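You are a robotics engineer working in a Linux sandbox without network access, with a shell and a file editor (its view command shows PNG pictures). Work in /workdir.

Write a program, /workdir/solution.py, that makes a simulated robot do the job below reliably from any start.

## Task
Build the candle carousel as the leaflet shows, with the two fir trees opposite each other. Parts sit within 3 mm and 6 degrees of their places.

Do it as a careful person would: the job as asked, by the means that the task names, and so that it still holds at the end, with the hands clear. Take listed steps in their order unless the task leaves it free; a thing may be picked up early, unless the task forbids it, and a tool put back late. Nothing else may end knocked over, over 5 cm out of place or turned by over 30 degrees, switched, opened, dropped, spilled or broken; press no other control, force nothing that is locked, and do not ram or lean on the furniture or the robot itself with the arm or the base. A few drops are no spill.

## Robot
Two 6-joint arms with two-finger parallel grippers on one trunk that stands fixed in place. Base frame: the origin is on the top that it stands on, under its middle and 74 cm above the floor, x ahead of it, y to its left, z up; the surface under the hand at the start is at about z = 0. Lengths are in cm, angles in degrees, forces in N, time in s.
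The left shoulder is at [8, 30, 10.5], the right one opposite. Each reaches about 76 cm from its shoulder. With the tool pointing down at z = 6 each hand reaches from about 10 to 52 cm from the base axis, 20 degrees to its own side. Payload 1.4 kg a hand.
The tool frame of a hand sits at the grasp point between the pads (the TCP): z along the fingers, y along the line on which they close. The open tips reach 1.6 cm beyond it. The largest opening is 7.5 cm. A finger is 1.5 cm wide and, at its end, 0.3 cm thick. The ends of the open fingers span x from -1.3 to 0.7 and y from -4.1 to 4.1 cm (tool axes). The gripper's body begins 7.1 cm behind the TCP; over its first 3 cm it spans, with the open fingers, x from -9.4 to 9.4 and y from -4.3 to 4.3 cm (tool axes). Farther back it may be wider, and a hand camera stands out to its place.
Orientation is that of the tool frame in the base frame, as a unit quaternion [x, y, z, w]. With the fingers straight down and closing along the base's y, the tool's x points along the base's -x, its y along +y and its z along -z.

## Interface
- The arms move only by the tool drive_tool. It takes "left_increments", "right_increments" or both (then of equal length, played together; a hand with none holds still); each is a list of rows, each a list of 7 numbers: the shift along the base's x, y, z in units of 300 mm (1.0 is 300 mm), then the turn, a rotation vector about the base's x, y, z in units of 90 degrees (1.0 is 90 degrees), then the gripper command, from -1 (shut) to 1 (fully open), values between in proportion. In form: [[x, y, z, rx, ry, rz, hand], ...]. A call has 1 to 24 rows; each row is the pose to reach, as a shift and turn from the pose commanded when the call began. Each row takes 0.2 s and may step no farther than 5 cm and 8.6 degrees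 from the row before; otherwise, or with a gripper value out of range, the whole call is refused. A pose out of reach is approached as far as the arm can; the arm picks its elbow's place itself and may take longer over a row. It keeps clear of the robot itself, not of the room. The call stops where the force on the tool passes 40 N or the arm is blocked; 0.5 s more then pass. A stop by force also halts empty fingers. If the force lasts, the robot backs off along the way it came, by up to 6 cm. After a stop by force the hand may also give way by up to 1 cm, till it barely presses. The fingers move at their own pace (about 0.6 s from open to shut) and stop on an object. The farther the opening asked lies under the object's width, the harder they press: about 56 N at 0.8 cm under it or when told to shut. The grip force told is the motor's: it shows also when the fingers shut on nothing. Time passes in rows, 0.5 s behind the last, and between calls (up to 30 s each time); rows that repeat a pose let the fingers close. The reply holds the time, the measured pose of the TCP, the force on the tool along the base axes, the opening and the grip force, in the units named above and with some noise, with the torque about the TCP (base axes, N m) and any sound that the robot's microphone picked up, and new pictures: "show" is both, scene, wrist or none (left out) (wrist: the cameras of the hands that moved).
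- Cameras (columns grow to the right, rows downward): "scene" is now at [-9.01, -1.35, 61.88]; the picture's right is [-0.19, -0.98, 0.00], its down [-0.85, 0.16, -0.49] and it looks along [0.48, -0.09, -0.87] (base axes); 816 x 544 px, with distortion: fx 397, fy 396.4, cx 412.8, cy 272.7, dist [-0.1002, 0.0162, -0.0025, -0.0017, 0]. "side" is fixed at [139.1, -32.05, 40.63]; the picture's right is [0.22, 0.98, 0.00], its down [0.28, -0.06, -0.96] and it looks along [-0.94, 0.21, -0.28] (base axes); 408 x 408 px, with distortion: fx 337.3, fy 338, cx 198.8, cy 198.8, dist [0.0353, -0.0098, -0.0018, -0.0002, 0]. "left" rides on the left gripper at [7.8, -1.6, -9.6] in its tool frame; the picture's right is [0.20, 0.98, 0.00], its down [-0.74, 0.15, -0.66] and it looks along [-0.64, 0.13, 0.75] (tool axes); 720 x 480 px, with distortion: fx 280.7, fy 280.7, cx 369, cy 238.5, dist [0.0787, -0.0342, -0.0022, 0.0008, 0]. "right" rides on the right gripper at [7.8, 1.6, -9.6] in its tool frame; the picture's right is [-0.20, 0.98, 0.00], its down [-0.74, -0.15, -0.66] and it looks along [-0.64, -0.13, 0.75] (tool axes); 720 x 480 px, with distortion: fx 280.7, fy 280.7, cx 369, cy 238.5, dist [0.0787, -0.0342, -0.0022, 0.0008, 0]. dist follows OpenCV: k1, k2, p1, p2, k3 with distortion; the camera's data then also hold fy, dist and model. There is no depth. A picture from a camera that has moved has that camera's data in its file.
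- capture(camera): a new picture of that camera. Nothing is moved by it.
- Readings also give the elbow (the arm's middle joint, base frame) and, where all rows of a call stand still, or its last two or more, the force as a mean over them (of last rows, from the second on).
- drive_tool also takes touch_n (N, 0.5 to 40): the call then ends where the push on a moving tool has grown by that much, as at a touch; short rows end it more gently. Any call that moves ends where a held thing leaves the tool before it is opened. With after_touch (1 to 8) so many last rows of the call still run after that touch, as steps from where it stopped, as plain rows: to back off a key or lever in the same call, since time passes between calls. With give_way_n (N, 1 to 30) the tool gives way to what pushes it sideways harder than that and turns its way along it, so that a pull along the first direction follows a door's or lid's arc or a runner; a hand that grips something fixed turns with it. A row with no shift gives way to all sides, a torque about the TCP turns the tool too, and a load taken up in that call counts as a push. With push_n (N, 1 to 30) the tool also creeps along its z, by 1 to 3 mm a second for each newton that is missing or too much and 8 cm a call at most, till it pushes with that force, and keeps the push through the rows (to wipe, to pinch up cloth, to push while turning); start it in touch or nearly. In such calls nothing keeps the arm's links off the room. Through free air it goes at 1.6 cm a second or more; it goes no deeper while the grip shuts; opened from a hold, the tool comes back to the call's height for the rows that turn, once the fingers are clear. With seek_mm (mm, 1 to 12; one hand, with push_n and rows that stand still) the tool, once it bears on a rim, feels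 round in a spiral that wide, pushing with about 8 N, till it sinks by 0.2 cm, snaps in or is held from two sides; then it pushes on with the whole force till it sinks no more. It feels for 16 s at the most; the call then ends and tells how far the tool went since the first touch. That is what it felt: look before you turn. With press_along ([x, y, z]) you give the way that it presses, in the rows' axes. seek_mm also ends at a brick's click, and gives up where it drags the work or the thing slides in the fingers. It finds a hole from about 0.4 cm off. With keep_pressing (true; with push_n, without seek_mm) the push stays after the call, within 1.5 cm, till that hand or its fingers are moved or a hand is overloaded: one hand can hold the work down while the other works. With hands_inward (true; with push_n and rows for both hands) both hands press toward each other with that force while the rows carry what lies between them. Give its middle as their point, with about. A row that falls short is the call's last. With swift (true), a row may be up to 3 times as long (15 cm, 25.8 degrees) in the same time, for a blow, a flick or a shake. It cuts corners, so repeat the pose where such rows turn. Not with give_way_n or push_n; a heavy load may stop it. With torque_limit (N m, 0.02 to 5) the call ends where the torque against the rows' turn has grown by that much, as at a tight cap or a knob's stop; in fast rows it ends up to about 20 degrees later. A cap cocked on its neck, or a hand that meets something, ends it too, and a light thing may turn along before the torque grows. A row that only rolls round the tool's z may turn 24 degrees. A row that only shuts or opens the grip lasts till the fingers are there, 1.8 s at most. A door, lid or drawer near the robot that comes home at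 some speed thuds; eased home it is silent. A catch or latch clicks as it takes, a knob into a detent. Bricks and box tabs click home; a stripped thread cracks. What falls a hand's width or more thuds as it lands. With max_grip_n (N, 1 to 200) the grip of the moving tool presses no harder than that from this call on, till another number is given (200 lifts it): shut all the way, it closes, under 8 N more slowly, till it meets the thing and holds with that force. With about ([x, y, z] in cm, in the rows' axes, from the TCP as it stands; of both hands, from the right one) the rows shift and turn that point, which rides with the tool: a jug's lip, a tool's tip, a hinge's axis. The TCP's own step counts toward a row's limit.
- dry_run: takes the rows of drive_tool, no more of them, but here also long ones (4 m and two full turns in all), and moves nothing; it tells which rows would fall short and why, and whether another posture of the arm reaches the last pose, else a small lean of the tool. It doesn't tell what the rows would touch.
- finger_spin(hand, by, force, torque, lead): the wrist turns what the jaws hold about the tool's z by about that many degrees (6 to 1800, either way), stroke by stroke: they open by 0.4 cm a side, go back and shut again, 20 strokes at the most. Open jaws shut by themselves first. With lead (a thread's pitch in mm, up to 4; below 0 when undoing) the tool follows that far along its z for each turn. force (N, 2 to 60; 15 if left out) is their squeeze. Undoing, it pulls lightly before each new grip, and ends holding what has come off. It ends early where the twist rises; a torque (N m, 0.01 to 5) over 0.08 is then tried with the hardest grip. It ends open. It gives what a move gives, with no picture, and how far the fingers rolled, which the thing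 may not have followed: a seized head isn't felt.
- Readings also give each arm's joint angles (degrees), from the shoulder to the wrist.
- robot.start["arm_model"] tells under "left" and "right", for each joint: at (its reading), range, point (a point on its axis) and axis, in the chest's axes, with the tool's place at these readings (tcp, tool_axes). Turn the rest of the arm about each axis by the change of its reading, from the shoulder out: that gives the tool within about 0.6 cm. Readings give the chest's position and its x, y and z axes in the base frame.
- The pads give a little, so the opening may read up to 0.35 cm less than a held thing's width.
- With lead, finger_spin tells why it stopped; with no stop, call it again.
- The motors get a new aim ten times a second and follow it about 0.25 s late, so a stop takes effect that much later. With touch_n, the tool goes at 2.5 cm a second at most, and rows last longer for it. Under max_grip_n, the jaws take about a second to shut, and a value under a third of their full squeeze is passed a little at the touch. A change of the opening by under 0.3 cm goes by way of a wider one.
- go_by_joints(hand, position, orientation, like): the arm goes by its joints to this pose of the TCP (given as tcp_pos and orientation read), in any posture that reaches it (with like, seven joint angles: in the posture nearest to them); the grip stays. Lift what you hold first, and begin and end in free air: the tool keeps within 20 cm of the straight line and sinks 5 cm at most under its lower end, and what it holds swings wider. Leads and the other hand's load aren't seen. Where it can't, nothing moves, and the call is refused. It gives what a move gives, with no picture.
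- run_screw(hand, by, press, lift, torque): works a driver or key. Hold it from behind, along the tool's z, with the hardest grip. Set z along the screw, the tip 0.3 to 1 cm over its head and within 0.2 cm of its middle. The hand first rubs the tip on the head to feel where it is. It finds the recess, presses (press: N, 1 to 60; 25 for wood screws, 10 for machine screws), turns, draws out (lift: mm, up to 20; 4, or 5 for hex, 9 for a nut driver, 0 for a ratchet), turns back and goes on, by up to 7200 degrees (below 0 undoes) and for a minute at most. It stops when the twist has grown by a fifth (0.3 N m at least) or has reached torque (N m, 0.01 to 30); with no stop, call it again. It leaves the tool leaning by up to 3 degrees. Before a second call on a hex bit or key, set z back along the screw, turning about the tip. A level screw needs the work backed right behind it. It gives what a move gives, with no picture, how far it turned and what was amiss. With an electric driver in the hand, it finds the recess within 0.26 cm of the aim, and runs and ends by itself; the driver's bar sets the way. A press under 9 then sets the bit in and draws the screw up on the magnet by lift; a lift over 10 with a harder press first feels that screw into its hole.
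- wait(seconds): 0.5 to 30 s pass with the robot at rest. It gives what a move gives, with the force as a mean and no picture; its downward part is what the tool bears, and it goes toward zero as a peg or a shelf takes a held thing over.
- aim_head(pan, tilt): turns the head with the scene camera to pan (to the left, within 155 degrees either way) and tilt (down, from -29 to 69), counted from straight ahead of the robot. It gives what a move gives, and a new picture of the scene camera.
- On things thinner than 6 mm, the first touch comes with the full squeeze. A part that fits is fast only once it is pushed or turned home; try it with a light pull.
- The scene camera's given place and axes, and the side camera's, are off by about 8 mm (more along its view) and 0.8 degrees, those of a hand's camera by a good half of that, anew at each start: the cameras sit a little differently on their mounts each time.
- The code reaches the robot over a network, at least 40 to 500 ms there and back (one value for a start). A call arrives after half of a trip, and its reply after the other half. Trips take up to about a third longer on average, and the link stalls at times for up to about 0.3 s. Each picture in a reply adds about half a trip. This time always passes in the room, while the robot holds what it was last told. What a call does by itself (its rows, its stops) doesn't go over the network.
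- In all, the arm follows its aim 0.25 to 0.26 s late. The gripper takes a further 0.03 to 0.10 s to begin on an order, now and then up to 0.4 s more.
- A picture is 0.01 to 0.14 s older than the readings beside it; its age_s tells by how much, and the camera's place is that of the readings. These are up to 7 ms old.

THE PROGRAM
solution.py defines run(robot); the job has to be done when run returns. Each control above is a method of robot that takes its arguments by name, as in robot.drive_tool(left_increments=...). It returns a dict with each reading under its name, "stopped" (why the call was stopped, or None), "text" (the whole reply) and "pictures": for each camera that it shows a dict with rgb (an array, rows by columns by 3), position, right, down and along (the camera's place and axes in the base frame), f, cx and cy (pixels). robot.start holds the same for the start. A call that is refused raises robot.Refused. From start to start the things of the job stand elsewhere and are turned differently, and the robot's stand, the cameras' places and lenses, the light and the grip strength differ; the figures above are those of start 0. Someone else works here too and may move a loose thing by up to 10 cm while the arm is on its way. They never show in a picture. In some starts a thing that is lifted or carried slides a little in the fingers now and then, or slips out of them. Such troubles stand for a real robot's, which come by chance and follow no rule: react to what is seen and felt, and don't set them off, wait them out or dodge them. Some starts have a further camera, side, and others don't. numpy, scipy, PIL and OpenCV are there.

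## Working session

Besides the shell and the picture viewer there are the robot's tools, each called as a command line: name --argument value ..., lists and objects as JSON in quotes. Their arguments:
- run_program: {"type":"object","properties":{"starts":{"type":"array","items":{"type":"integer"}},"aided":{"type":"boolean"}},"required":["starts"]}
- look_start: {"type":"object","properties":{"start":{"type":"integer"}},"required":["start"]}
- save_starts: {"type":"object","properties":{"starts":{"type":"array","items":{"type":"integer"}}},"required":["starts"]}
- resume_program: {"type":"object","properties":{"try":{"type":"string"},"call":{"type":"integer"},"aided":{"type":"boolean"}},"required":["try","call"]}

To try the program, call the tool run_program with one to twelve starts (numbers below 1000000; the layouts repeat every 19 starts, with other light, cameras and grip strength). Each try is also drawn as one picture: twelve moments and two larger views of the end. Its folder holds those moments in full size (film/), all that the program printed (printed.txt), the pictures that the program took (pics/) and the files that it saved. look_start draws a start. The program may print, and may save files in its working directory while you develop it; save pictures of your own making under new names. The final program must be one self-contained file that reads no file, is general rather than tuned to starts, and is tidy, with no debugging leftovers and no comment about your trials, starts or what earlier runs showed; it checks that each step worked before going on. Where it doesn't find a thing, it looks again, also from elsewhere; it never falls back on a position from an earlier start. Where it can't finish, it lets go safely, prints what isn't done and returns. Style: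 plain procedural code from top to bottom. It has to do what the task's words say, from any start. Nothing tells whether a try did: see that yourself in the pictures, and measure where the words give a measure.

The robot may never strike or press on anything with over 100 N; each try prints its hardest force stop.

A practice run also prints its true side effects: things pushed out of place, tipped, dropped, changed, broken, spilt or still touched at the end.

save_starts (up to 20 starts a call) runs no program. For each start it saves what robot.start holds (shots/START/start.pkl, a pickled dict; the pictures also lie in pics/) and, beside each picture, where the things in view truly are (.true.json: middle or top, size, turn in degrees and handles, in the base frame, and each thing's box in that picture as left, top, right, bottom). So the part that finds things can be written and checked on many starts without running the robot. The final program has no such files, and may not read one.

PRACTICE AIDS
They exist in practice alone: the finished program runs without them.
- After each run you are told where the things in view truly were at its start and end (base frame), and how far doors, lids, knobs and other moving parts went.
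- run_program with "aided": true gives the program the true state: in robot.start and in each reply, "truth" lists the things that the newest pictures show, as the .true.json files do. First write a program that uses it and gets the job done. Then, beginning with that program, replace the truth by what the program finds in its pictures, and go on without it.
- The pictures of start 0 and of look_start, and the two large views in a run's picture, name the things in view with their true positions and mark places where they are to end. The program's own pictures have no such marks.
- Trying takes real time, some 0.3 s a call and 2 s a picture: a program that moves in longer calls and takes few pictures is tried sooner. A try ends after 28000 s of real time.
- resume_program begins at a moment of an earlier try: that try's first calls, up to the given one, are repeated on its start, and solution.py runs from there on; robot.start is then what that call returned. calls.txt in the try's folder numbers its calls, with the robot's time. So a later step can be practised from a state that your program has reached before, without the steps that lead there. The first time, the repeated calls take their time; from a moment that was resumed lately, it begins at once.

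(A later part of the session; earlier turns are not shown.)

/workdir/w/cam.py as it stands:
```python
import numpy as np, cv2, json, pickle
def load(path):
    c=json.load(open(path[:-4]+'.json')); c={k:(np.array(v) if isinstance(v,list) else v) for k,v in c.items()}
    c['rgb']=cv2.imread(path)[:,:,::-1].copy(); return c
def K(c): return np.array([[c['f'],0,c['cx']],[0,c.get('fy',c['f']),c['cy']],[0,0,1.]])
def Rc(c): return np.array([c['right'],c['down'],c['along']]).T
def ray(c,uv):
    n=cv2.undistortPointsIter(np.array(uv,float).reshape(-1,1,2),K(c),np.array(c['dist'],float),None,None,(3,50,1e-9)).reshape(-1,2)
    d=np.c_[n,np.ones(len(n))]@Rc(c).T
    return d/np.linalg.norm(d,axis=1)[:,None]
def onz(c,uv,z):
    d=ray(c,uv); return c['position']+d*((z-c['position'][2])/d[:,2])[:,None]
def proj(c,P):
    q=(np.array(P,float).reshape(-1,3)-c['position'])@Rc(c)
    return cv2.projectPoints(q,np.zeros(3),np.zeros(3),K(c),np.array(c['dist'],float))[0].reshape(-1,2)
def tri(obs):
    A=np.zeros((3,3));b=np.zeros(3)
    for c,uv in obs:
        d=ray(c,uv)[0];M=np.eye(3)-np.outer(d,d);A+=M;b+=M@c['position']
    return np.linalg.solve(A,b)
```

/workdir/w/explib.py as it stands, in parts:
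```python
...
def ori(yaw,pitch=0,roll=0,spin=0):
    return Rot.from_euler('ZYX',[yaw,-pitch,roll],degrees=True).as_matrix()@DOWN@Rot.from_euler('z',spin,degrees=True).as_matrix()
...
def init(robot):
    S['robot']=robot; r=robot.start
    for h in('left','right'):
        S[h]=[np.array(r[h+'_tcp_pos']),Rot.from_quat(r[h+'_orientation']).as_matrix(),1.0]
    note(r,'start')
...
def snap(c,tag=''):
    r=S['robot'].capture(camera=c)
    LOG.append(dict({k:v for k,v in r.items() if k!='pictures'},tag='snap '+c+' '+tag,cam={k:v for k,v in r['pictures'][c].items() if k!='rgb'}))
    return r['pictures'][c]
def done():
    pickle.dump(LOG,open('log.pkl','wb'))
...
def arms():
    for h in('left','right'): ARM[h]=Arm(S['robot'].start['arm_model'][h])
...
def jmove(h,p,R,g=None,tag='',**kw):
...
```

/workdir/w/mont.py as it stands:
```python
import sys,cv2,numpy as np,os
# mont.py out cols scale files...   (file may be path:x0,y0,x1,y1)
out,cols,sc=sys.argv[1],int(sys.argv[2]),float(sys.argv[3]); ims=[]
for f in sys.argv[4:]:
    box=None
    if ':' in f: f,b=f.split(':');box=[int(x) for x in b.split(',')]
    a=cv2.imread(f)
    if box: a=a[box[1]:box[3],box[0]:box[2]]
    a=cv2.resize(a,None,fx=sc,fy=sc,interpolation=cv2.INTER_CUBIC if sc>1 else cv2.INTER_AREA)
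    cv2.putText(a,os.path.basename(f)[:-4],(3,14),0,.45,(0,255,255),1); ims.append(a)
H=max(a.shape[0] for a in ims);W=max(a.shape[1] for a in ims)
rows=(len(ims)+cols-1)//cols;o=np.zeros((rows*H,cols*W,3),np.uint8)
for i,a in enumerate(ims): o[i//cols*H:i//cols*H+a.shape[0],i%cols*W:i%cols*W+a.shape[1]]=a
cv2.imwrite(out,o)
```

View /workdir/w/a.png

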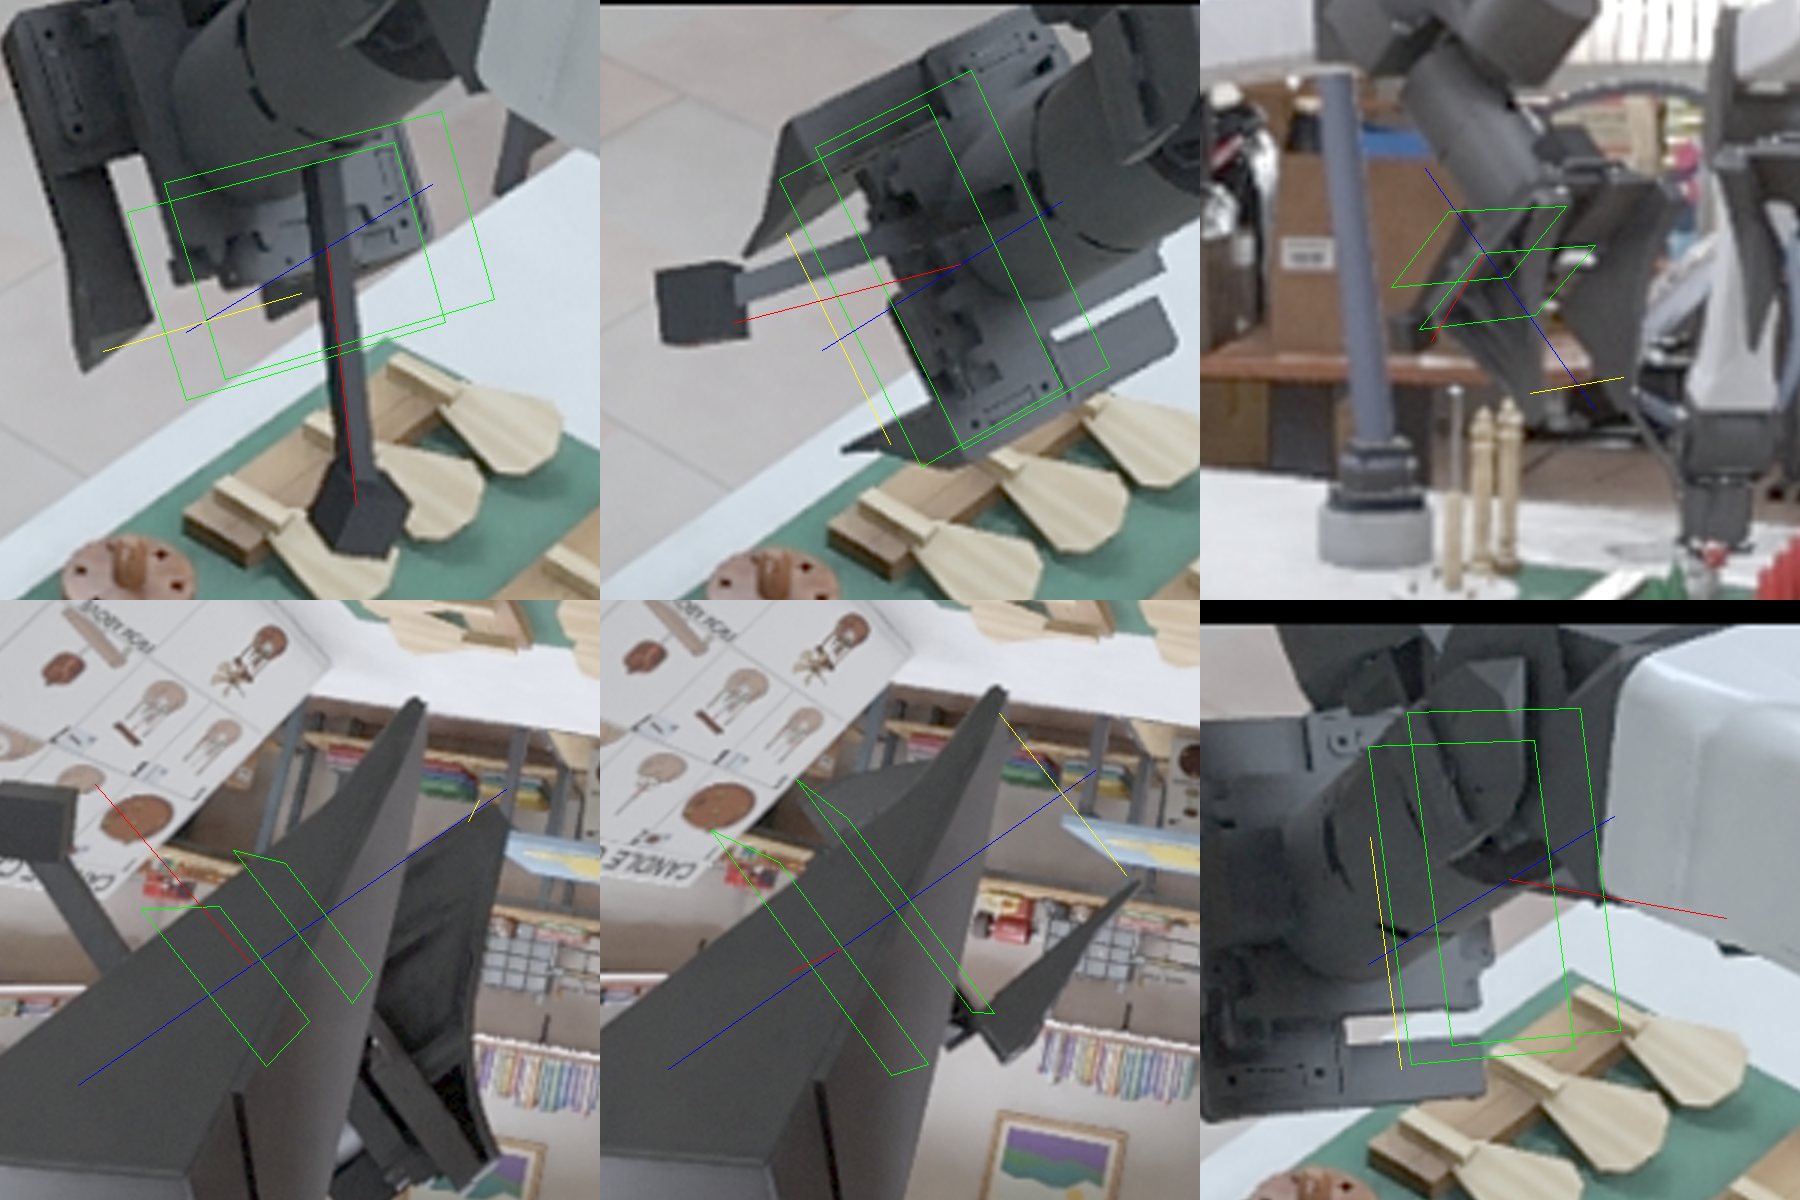

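```bash
cd /workdir/runs; python3 ../w/mont.py /workdir/w/a.png 4 0.6 $(ls 004_start7/pics/1*_right.png | head -6) $(ls 004_start4/pics/1*_right.png | head -2) $(ls 004_start4/pics/1*_left.png | head -2)  $(ls 004_start7/pics/1*_left.png | tail -2)
```

```text
(no output)
```

View /workdir/w/a.png

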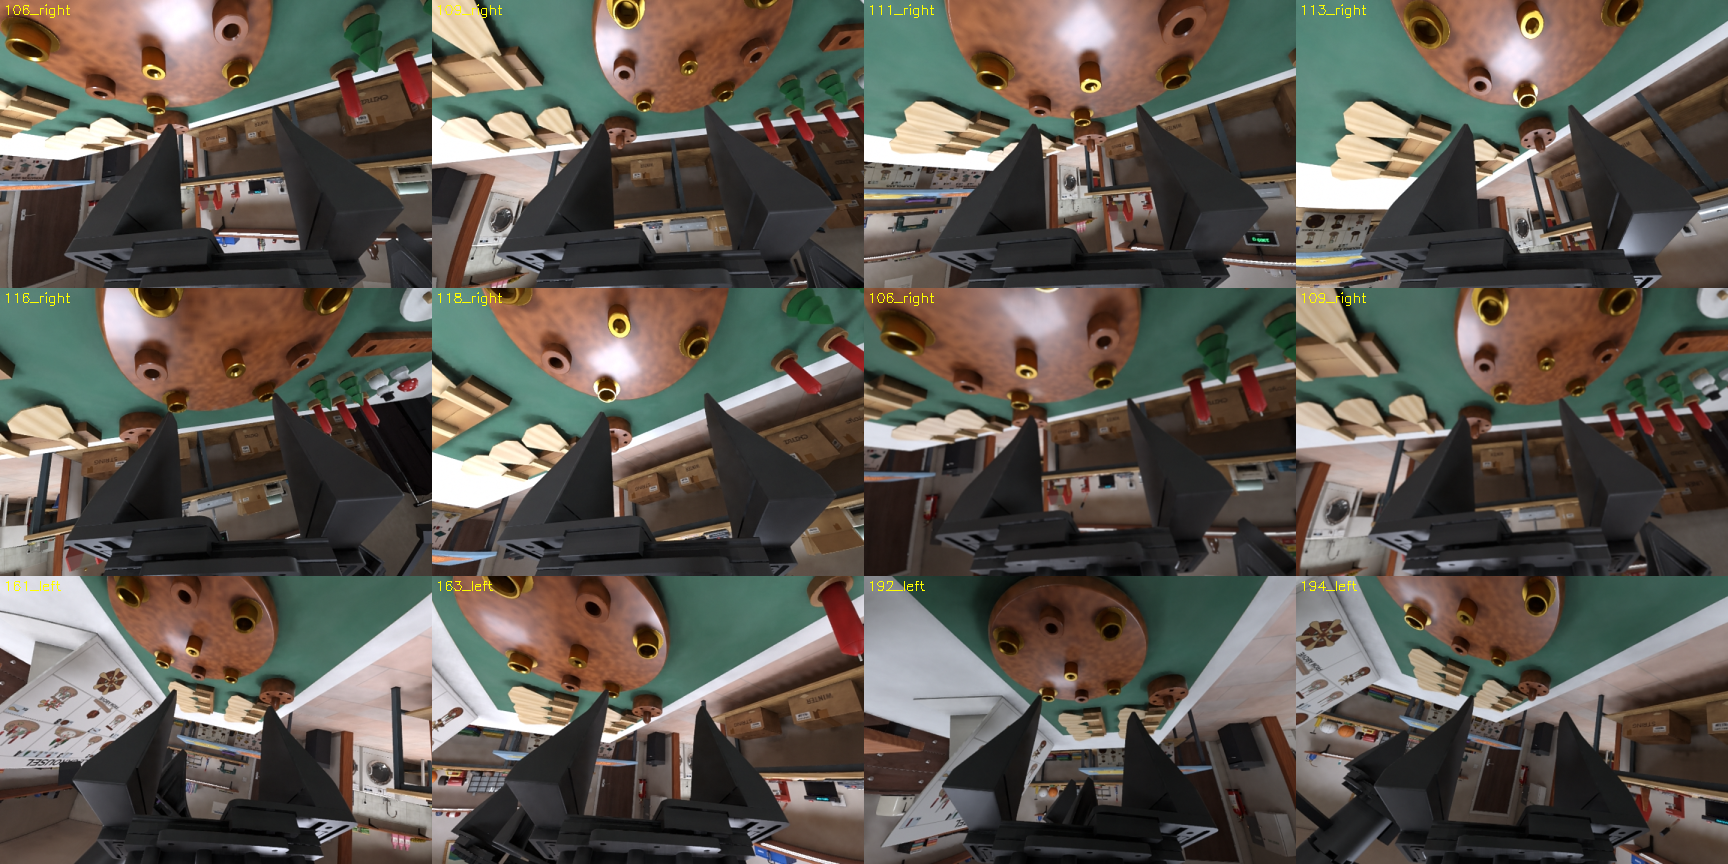

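```bash
cd /workdir/w; python3 -c "
from cam import *
s=load('../shots/7/pics/000_scene.png')
f=lambda u,v:(170+(u+.5)/3-.5,80+(v+.5)/3-.5)
c=onz(s,[f(873,406)],4.8)[0];print(c)
for z,P in [(4.2,[(862,310),(731,412),(1013,407),(885,525)]),(4.0,[(951,345),(788,482)])]:
    Q=onz(s,[f(*p) for p in P],z);d=Q-Q.mean(0);print(Q.mean(0),np.hypot(d[:,0],d[:,1]),np.degrees(np.arctan2(d[:,1],d[:,0])))
Q=onz(s,[f(687,712),f(820,708),f(756,770)],3.8);print(Q)
Q=onz(s,[f(610,629),f(510,716),f(400,808)],1.9);print(Q)
"
cd ../runs; python3 ../w/mont.py /workdir/w/a.png 2 3 003_start7/pics/025_right.png:40,120,340,300 003_start7/pics/025_right.png:0,0,300,180 004_start7/pics/106_right.png:160,10,460,190  004_start7/pics/111_right.png:160,60,460,240 004_start7/pics/192_left.png:200,0,500,180 004_start4/pics/106_right.png:160,10,460,190
```

```text
[41.69258733 -9.19604347  4.8       ]
[41.90538033 -9.25385586  4.2       ] [7.4923676  7.60347961 7.60220182 7.63244039] [ -0.219856    89.423771   -89.52057923 179.79288237]
[42.04293139 -9.2734222   4.        ] [6.74067612 6.74067612] [-45.42387668 134.57612332]
[[24.00418277  0.90252397  3.8       ]
 [24.0440387  -5.31536396  3.8       ]
 [20.9036094  -2.20422661  3.8       ]]
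[[29.88122579  4.73472891  1.9       ]
 [25.04306619  9.46294366  1.9       ]
 [20.27569301 14.32414364  1.9       ]]
```

View /workdir/w/a.png

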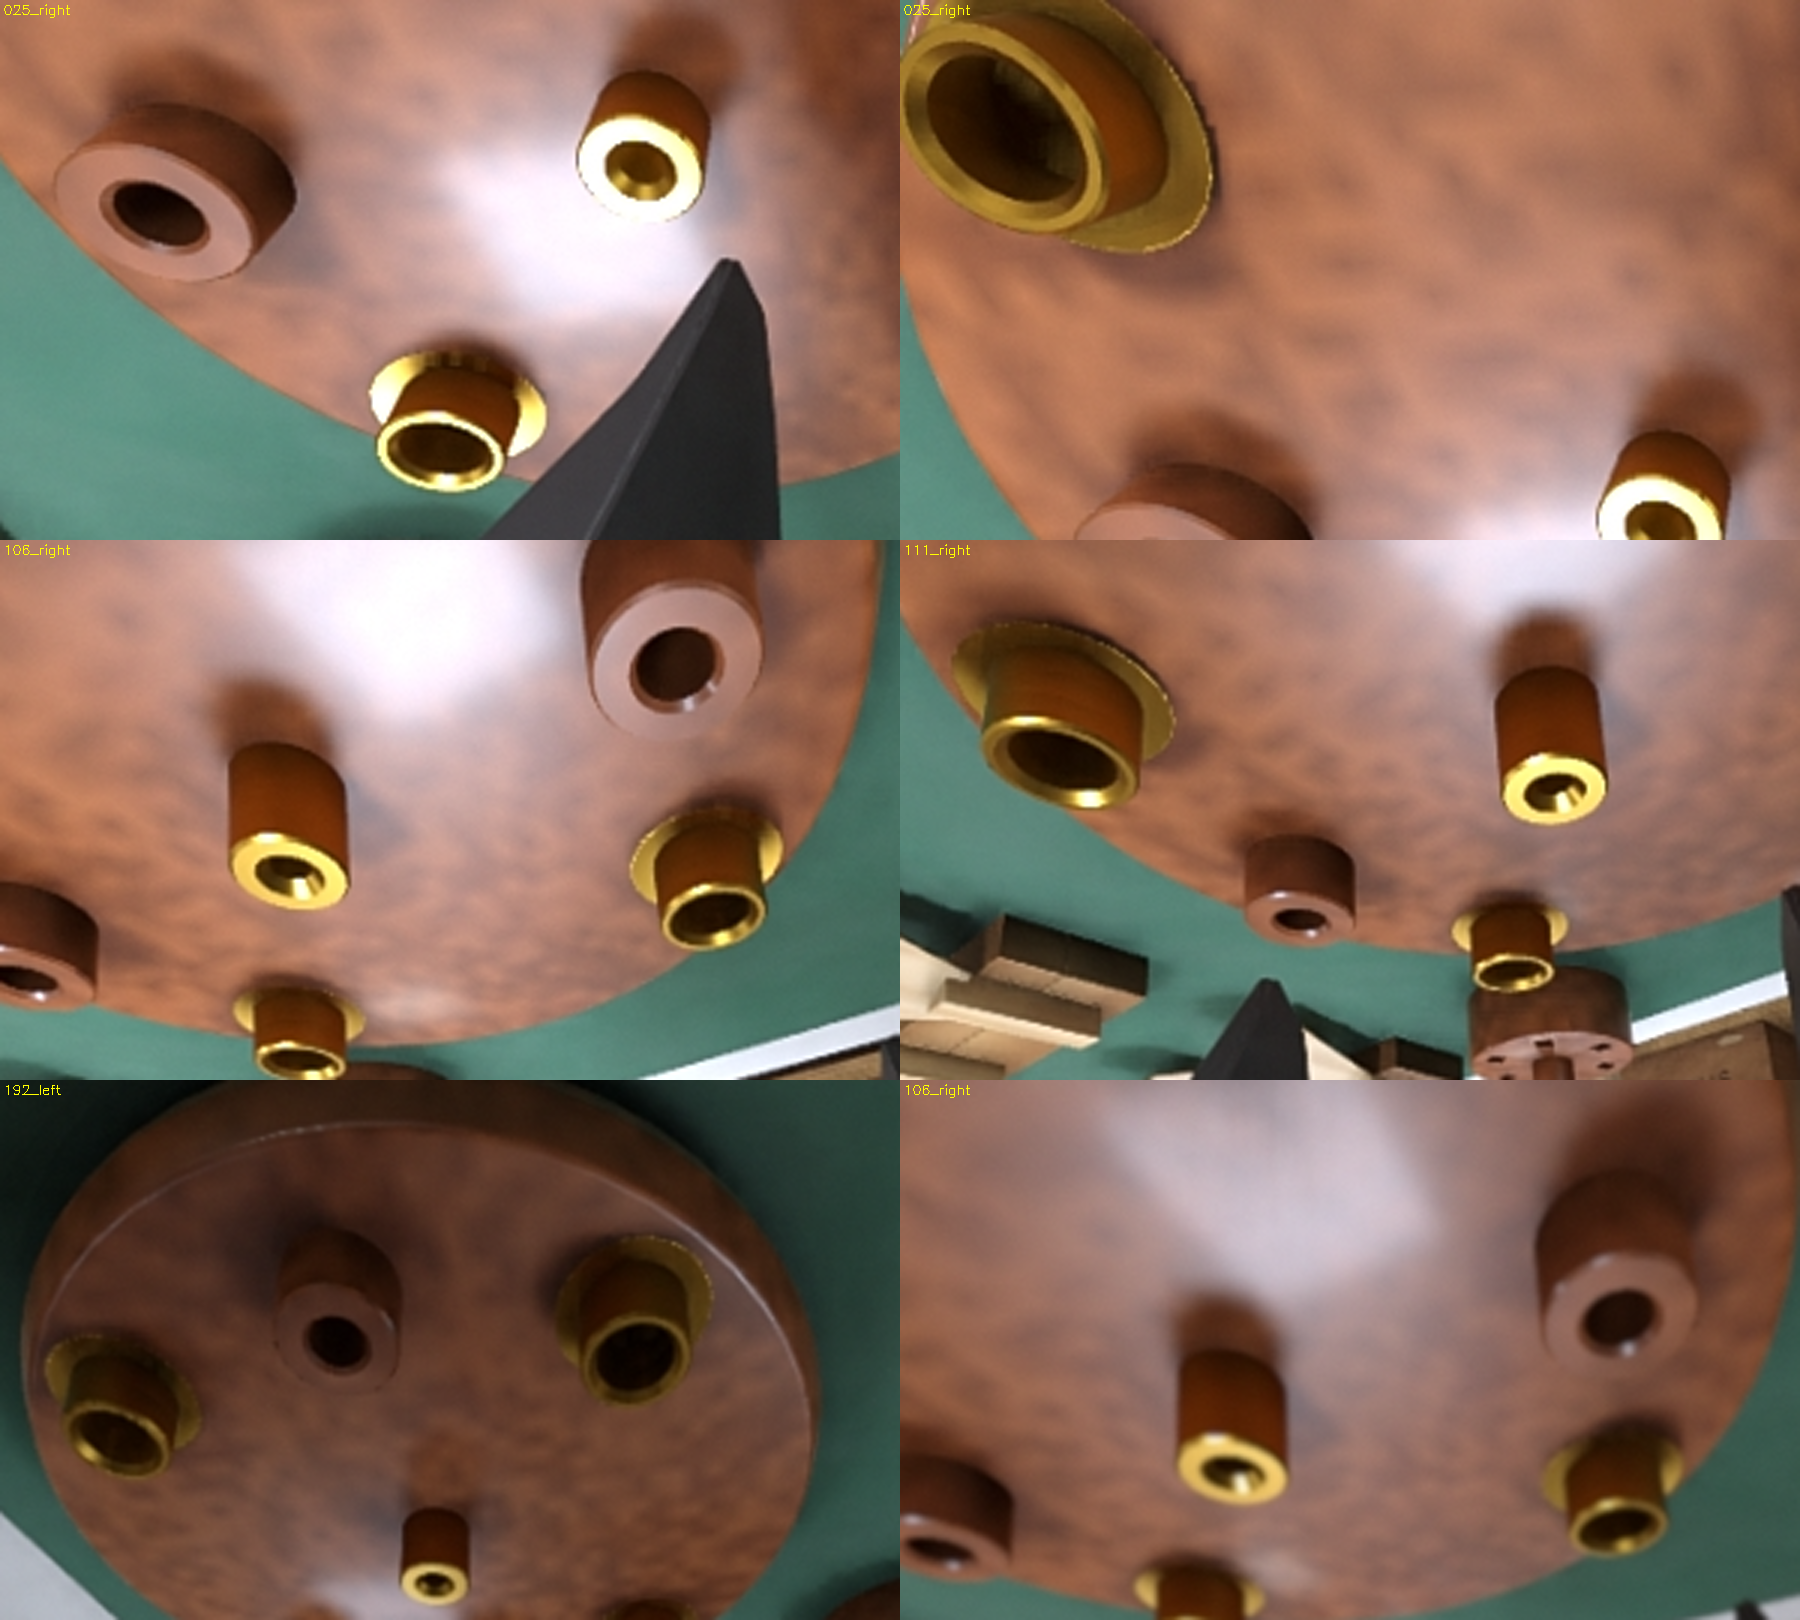

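```bash
cd /workdir; sed -i 's/def rows_to(h,poses,g=None,tag=.., *quiet=False/def rows_to(h,poses,g=None,tag="",quiet=True/' w/explib.py; grep -n "def rows_to" w/explib.py; cat > w/e3.py <<'EOF'
def run(robot):
    init(robot); arms()
    def v(h,p,*o):
        if jmove(h,p,ori(*o),tag='view'): snap(h)
    jmove('right',[46,-22,16],ori(12,25))
    v('right',[55,-10,9],25,38); v('right',[58,-8,10],25,38); v('right',[57,-10,9],0,40);v('right',[57,-9,9],45,44)
    v('right',[57,-19,7.5],-30,42); v('right',[60,-22,7.5],-25,46); v('right',[56,-24,7],5,42); v('right',[60,-30,7],0,42)
    v('right',[64,-20,8],10,48);v('right',[70,-24,9],5,54); v('right',[62,-32,8],10,42)
    jmove('right',[46,-20,14],ori(20,25))
    v('right',[29,-12,10],100,25);v('right',[27,-9,7],100,36); v('right',[26,-9,5],90,42); v('right',[22,-10,7],70,36)
    v('right',[18,-5,10],85,25);v('right',[17,-4,6],85,35); v('right',[16,-6,14],75,35)
    jmove('right',[25,-14,13],ori(60,20)); jmove('right',[38,-6,12],ori(45,20))
    v('right',[35,3,9],55,32);v('right',[34,4,8.5],70,38);v('right',[31,8,9.5],65,36)
    jmove('right',[38,-6,13],ori(45,20));jmove('right',[44,-22,14],ori(12,20))
    v('left',[27,20,11],-90,25);v('left',[25,20,10],-80,38);v('left',[30,17,10.5],-85,36);v('left',[35,13,10.5],-80,36);v('left',[40,15,11],-60,30)
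    v('left',[33,22,11],-60,36);v('left',[22,18,9],-50,10);v('left',[20,13,8],-60,20);v('left',[15,13,9],-75,20);v('left',[14,13,14],-75,30)
    jmove('left',[25,20,13],ori(-40,10));snap('scene')
    done()
EOF
cat w/explib.py w/e3.py > solution.py
```

```text
42:def rows_to(h,poses,g=None,tag="",quiet=True,**kw):
```

run_program --starts '[7]' --aided true

```text
start 7: the program ran to its end; ended at 66 s after 70 calls; force stops 0; side effects: none; picture: runs/005_start7/film.png
truly, at the start (base frame, cm): carousel base middle [41.0, -9.9, 2.8], turned 135.0 degrees; carousel turntable middle [23.3, -2.8, 9.3], turned 135.0 degrees; wooden fir tree middle [35.4, 7.1, 3.5], turned 135.0 degrees; wooden snowman middle [27.6, 14.8, 3.4], turned 135.0 degrees; wooden fir tree middle [31.5, 11.0, 3.5], turned 135.0 degrees; wooden toadstool middle [23.7, 18.7, 2.8], turned 135.0 degrees; red candle middle [40.7, 12.4, 4.2], turned 135.0 degrees; red candle middle [36.8, 16.3, 4.2], turned 135.0 degrees; red candle middle [32.9, 20.2, 4.2], turned 135.0 degrees; red candle middle [29.0, 24.0, 4.2], turned 135.0 degrees; carousel pillar middle [15.6, 2.8, 7.9], turned 135.0 degrees; carousel pillar middle [11.3, 7.1, 7.9], turned 135.0 degrees; carousel crossbar middle [24.4, 8.8, 1.3], turned 135.0 degrees; carousel hub middle [59.0, -7.4, 3.2], turned 135.0 degrees; carousel vane middle [72.5, -25.8, 2.5], turned -135.0 degrees; carousel vane middle [67.5, -20.9, 2.5], turned -135.0 degrees
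truly, at the end (base frame, cm): carousel base middle [41.0, -9.9, 2.8], turned 135.0 degrees; carousel turntable middle [23.4, -2.8, 9.3], turned 140.0 degrees; wooden fir tree middle [35.4, 7.1, 3.5], turned 135.0 degrees; wooden snowman middle [27.6, 14.9, 3.4], turned 135.0 degrees; wooden fir tree middle [31.5, 11.0, 3.5], turned 135.0 degrees; wooden toadstool middle [23.7, 18.7, 2.8], turned 135.0 degrees; red candle middle [40.7, 12.4, 4.2], turned 135.0 degrees; red candle middle [36.8, 16.3, 4.2], turned 135.0 degrees; red candle middle [32.9, 20.2, 4.2], turned 135.0 degrees; red candle middle [29.0, 24.0, 4.2], turned 135.0 degrees; carousel pillar middle [15.6, 2.8, 7.9], turned 135.0 degrees; carousel pillar middle [11.3, 7.1, 7.9], turned 135.0 degrees; carousel crossbar middle [24.4, 8.8, 1.3], turned 135.0 degrees; carousel hub middle [59.0, -7.4, 3.2], turned 135.0 degrees; carousel vane middle [72.5, -25.8, 2.5], turned -135.0 degrees; carousel vane middle [67.5, -20.9, 2.5], turned -135.0 degrees
```

```bash
cd /workdir/runs/005_start7; cat printed.txt; ls pics/*.png | xargs -n1 basename | tr '\n' ' '; cat > ../../w/mont2.py <<'EOF'
import sys,cv2,numpy as np,os
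# upright montage of the useful top part of wrist pictures: out cols scale files
out,cols,sc=sys.argv[1],int(sys.argv[2]),float(sys.argv[3]); ims=[]
for f in sys.argv[4:]:
    a=cv2.imread(f)[:340][::-1,::-1]
    a=cv2.resize(a,None,fx=sc,fy=sc,interpolation=cv2.INTER_CUBIC if sc>1 else cv2.INTER_AREA)
    cv2.putText(a,os.path.basename(f)[:-4],(3,14),0,.45,(0,255,255),1); ims.append(a)
while len(ims)%cols: ims.append(ims[0]*0)
cv2.imwrite(out,np.vstack([np.hstack(ims[i:i+cols]) for i in range(0,len(ims),cols)]))
EOF
python3 ../../w/mont2.py /workdir/w/a.png 3 0.85 $(ls pics/*_right.png | sed -n 2,13p)
```

```text
000_left.png 000_right.png 000_scene.png 000_side.png 003_right.png 005_right.png 008_right.png 010_right.png 013_right.png 015_right.png 017_right.png 019_right.png 022_right.png 024_right.png 026_right.png 030_right.png 032_right.png 035_right.png 037_right.png 039_right.png 041_right.png 044_right.png 049_right.png 051_right.png 053_right.png 058_left.png 060_left.png 063_left.png 065_left.png 067_left.png 069_left.png 072_left.png 074_left.png 076_left.png 078_left.png 081_scene.png 
```

View /workdir/w/a.png

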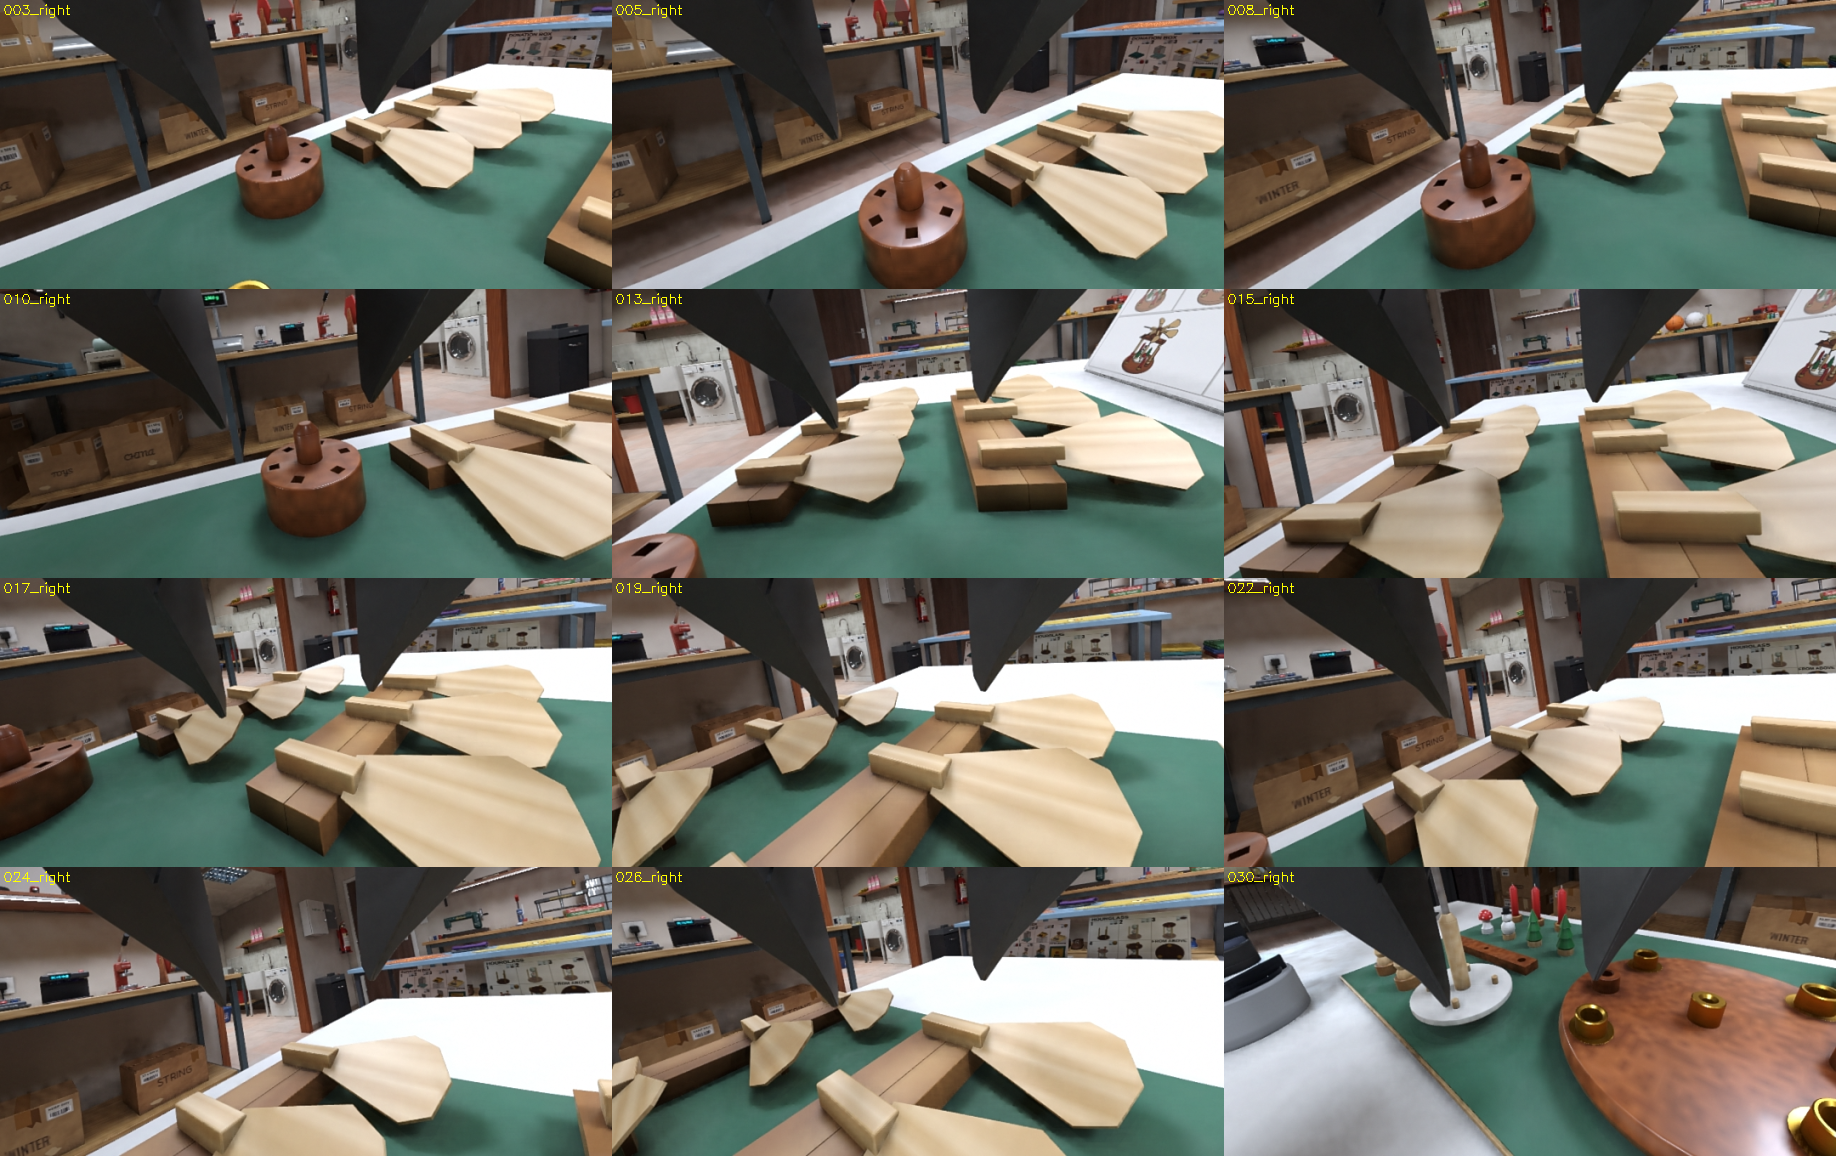

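```bash
cd /workdir/runs/005_start7; python3 ../../w/mont2.py /workdir/w/a.png 3 0.85 pics/{032,035,037,039,041,044,049,051,053}_right.png pics/{060,063,065,072,074,076}_left.png
```

```text
(no output)
```

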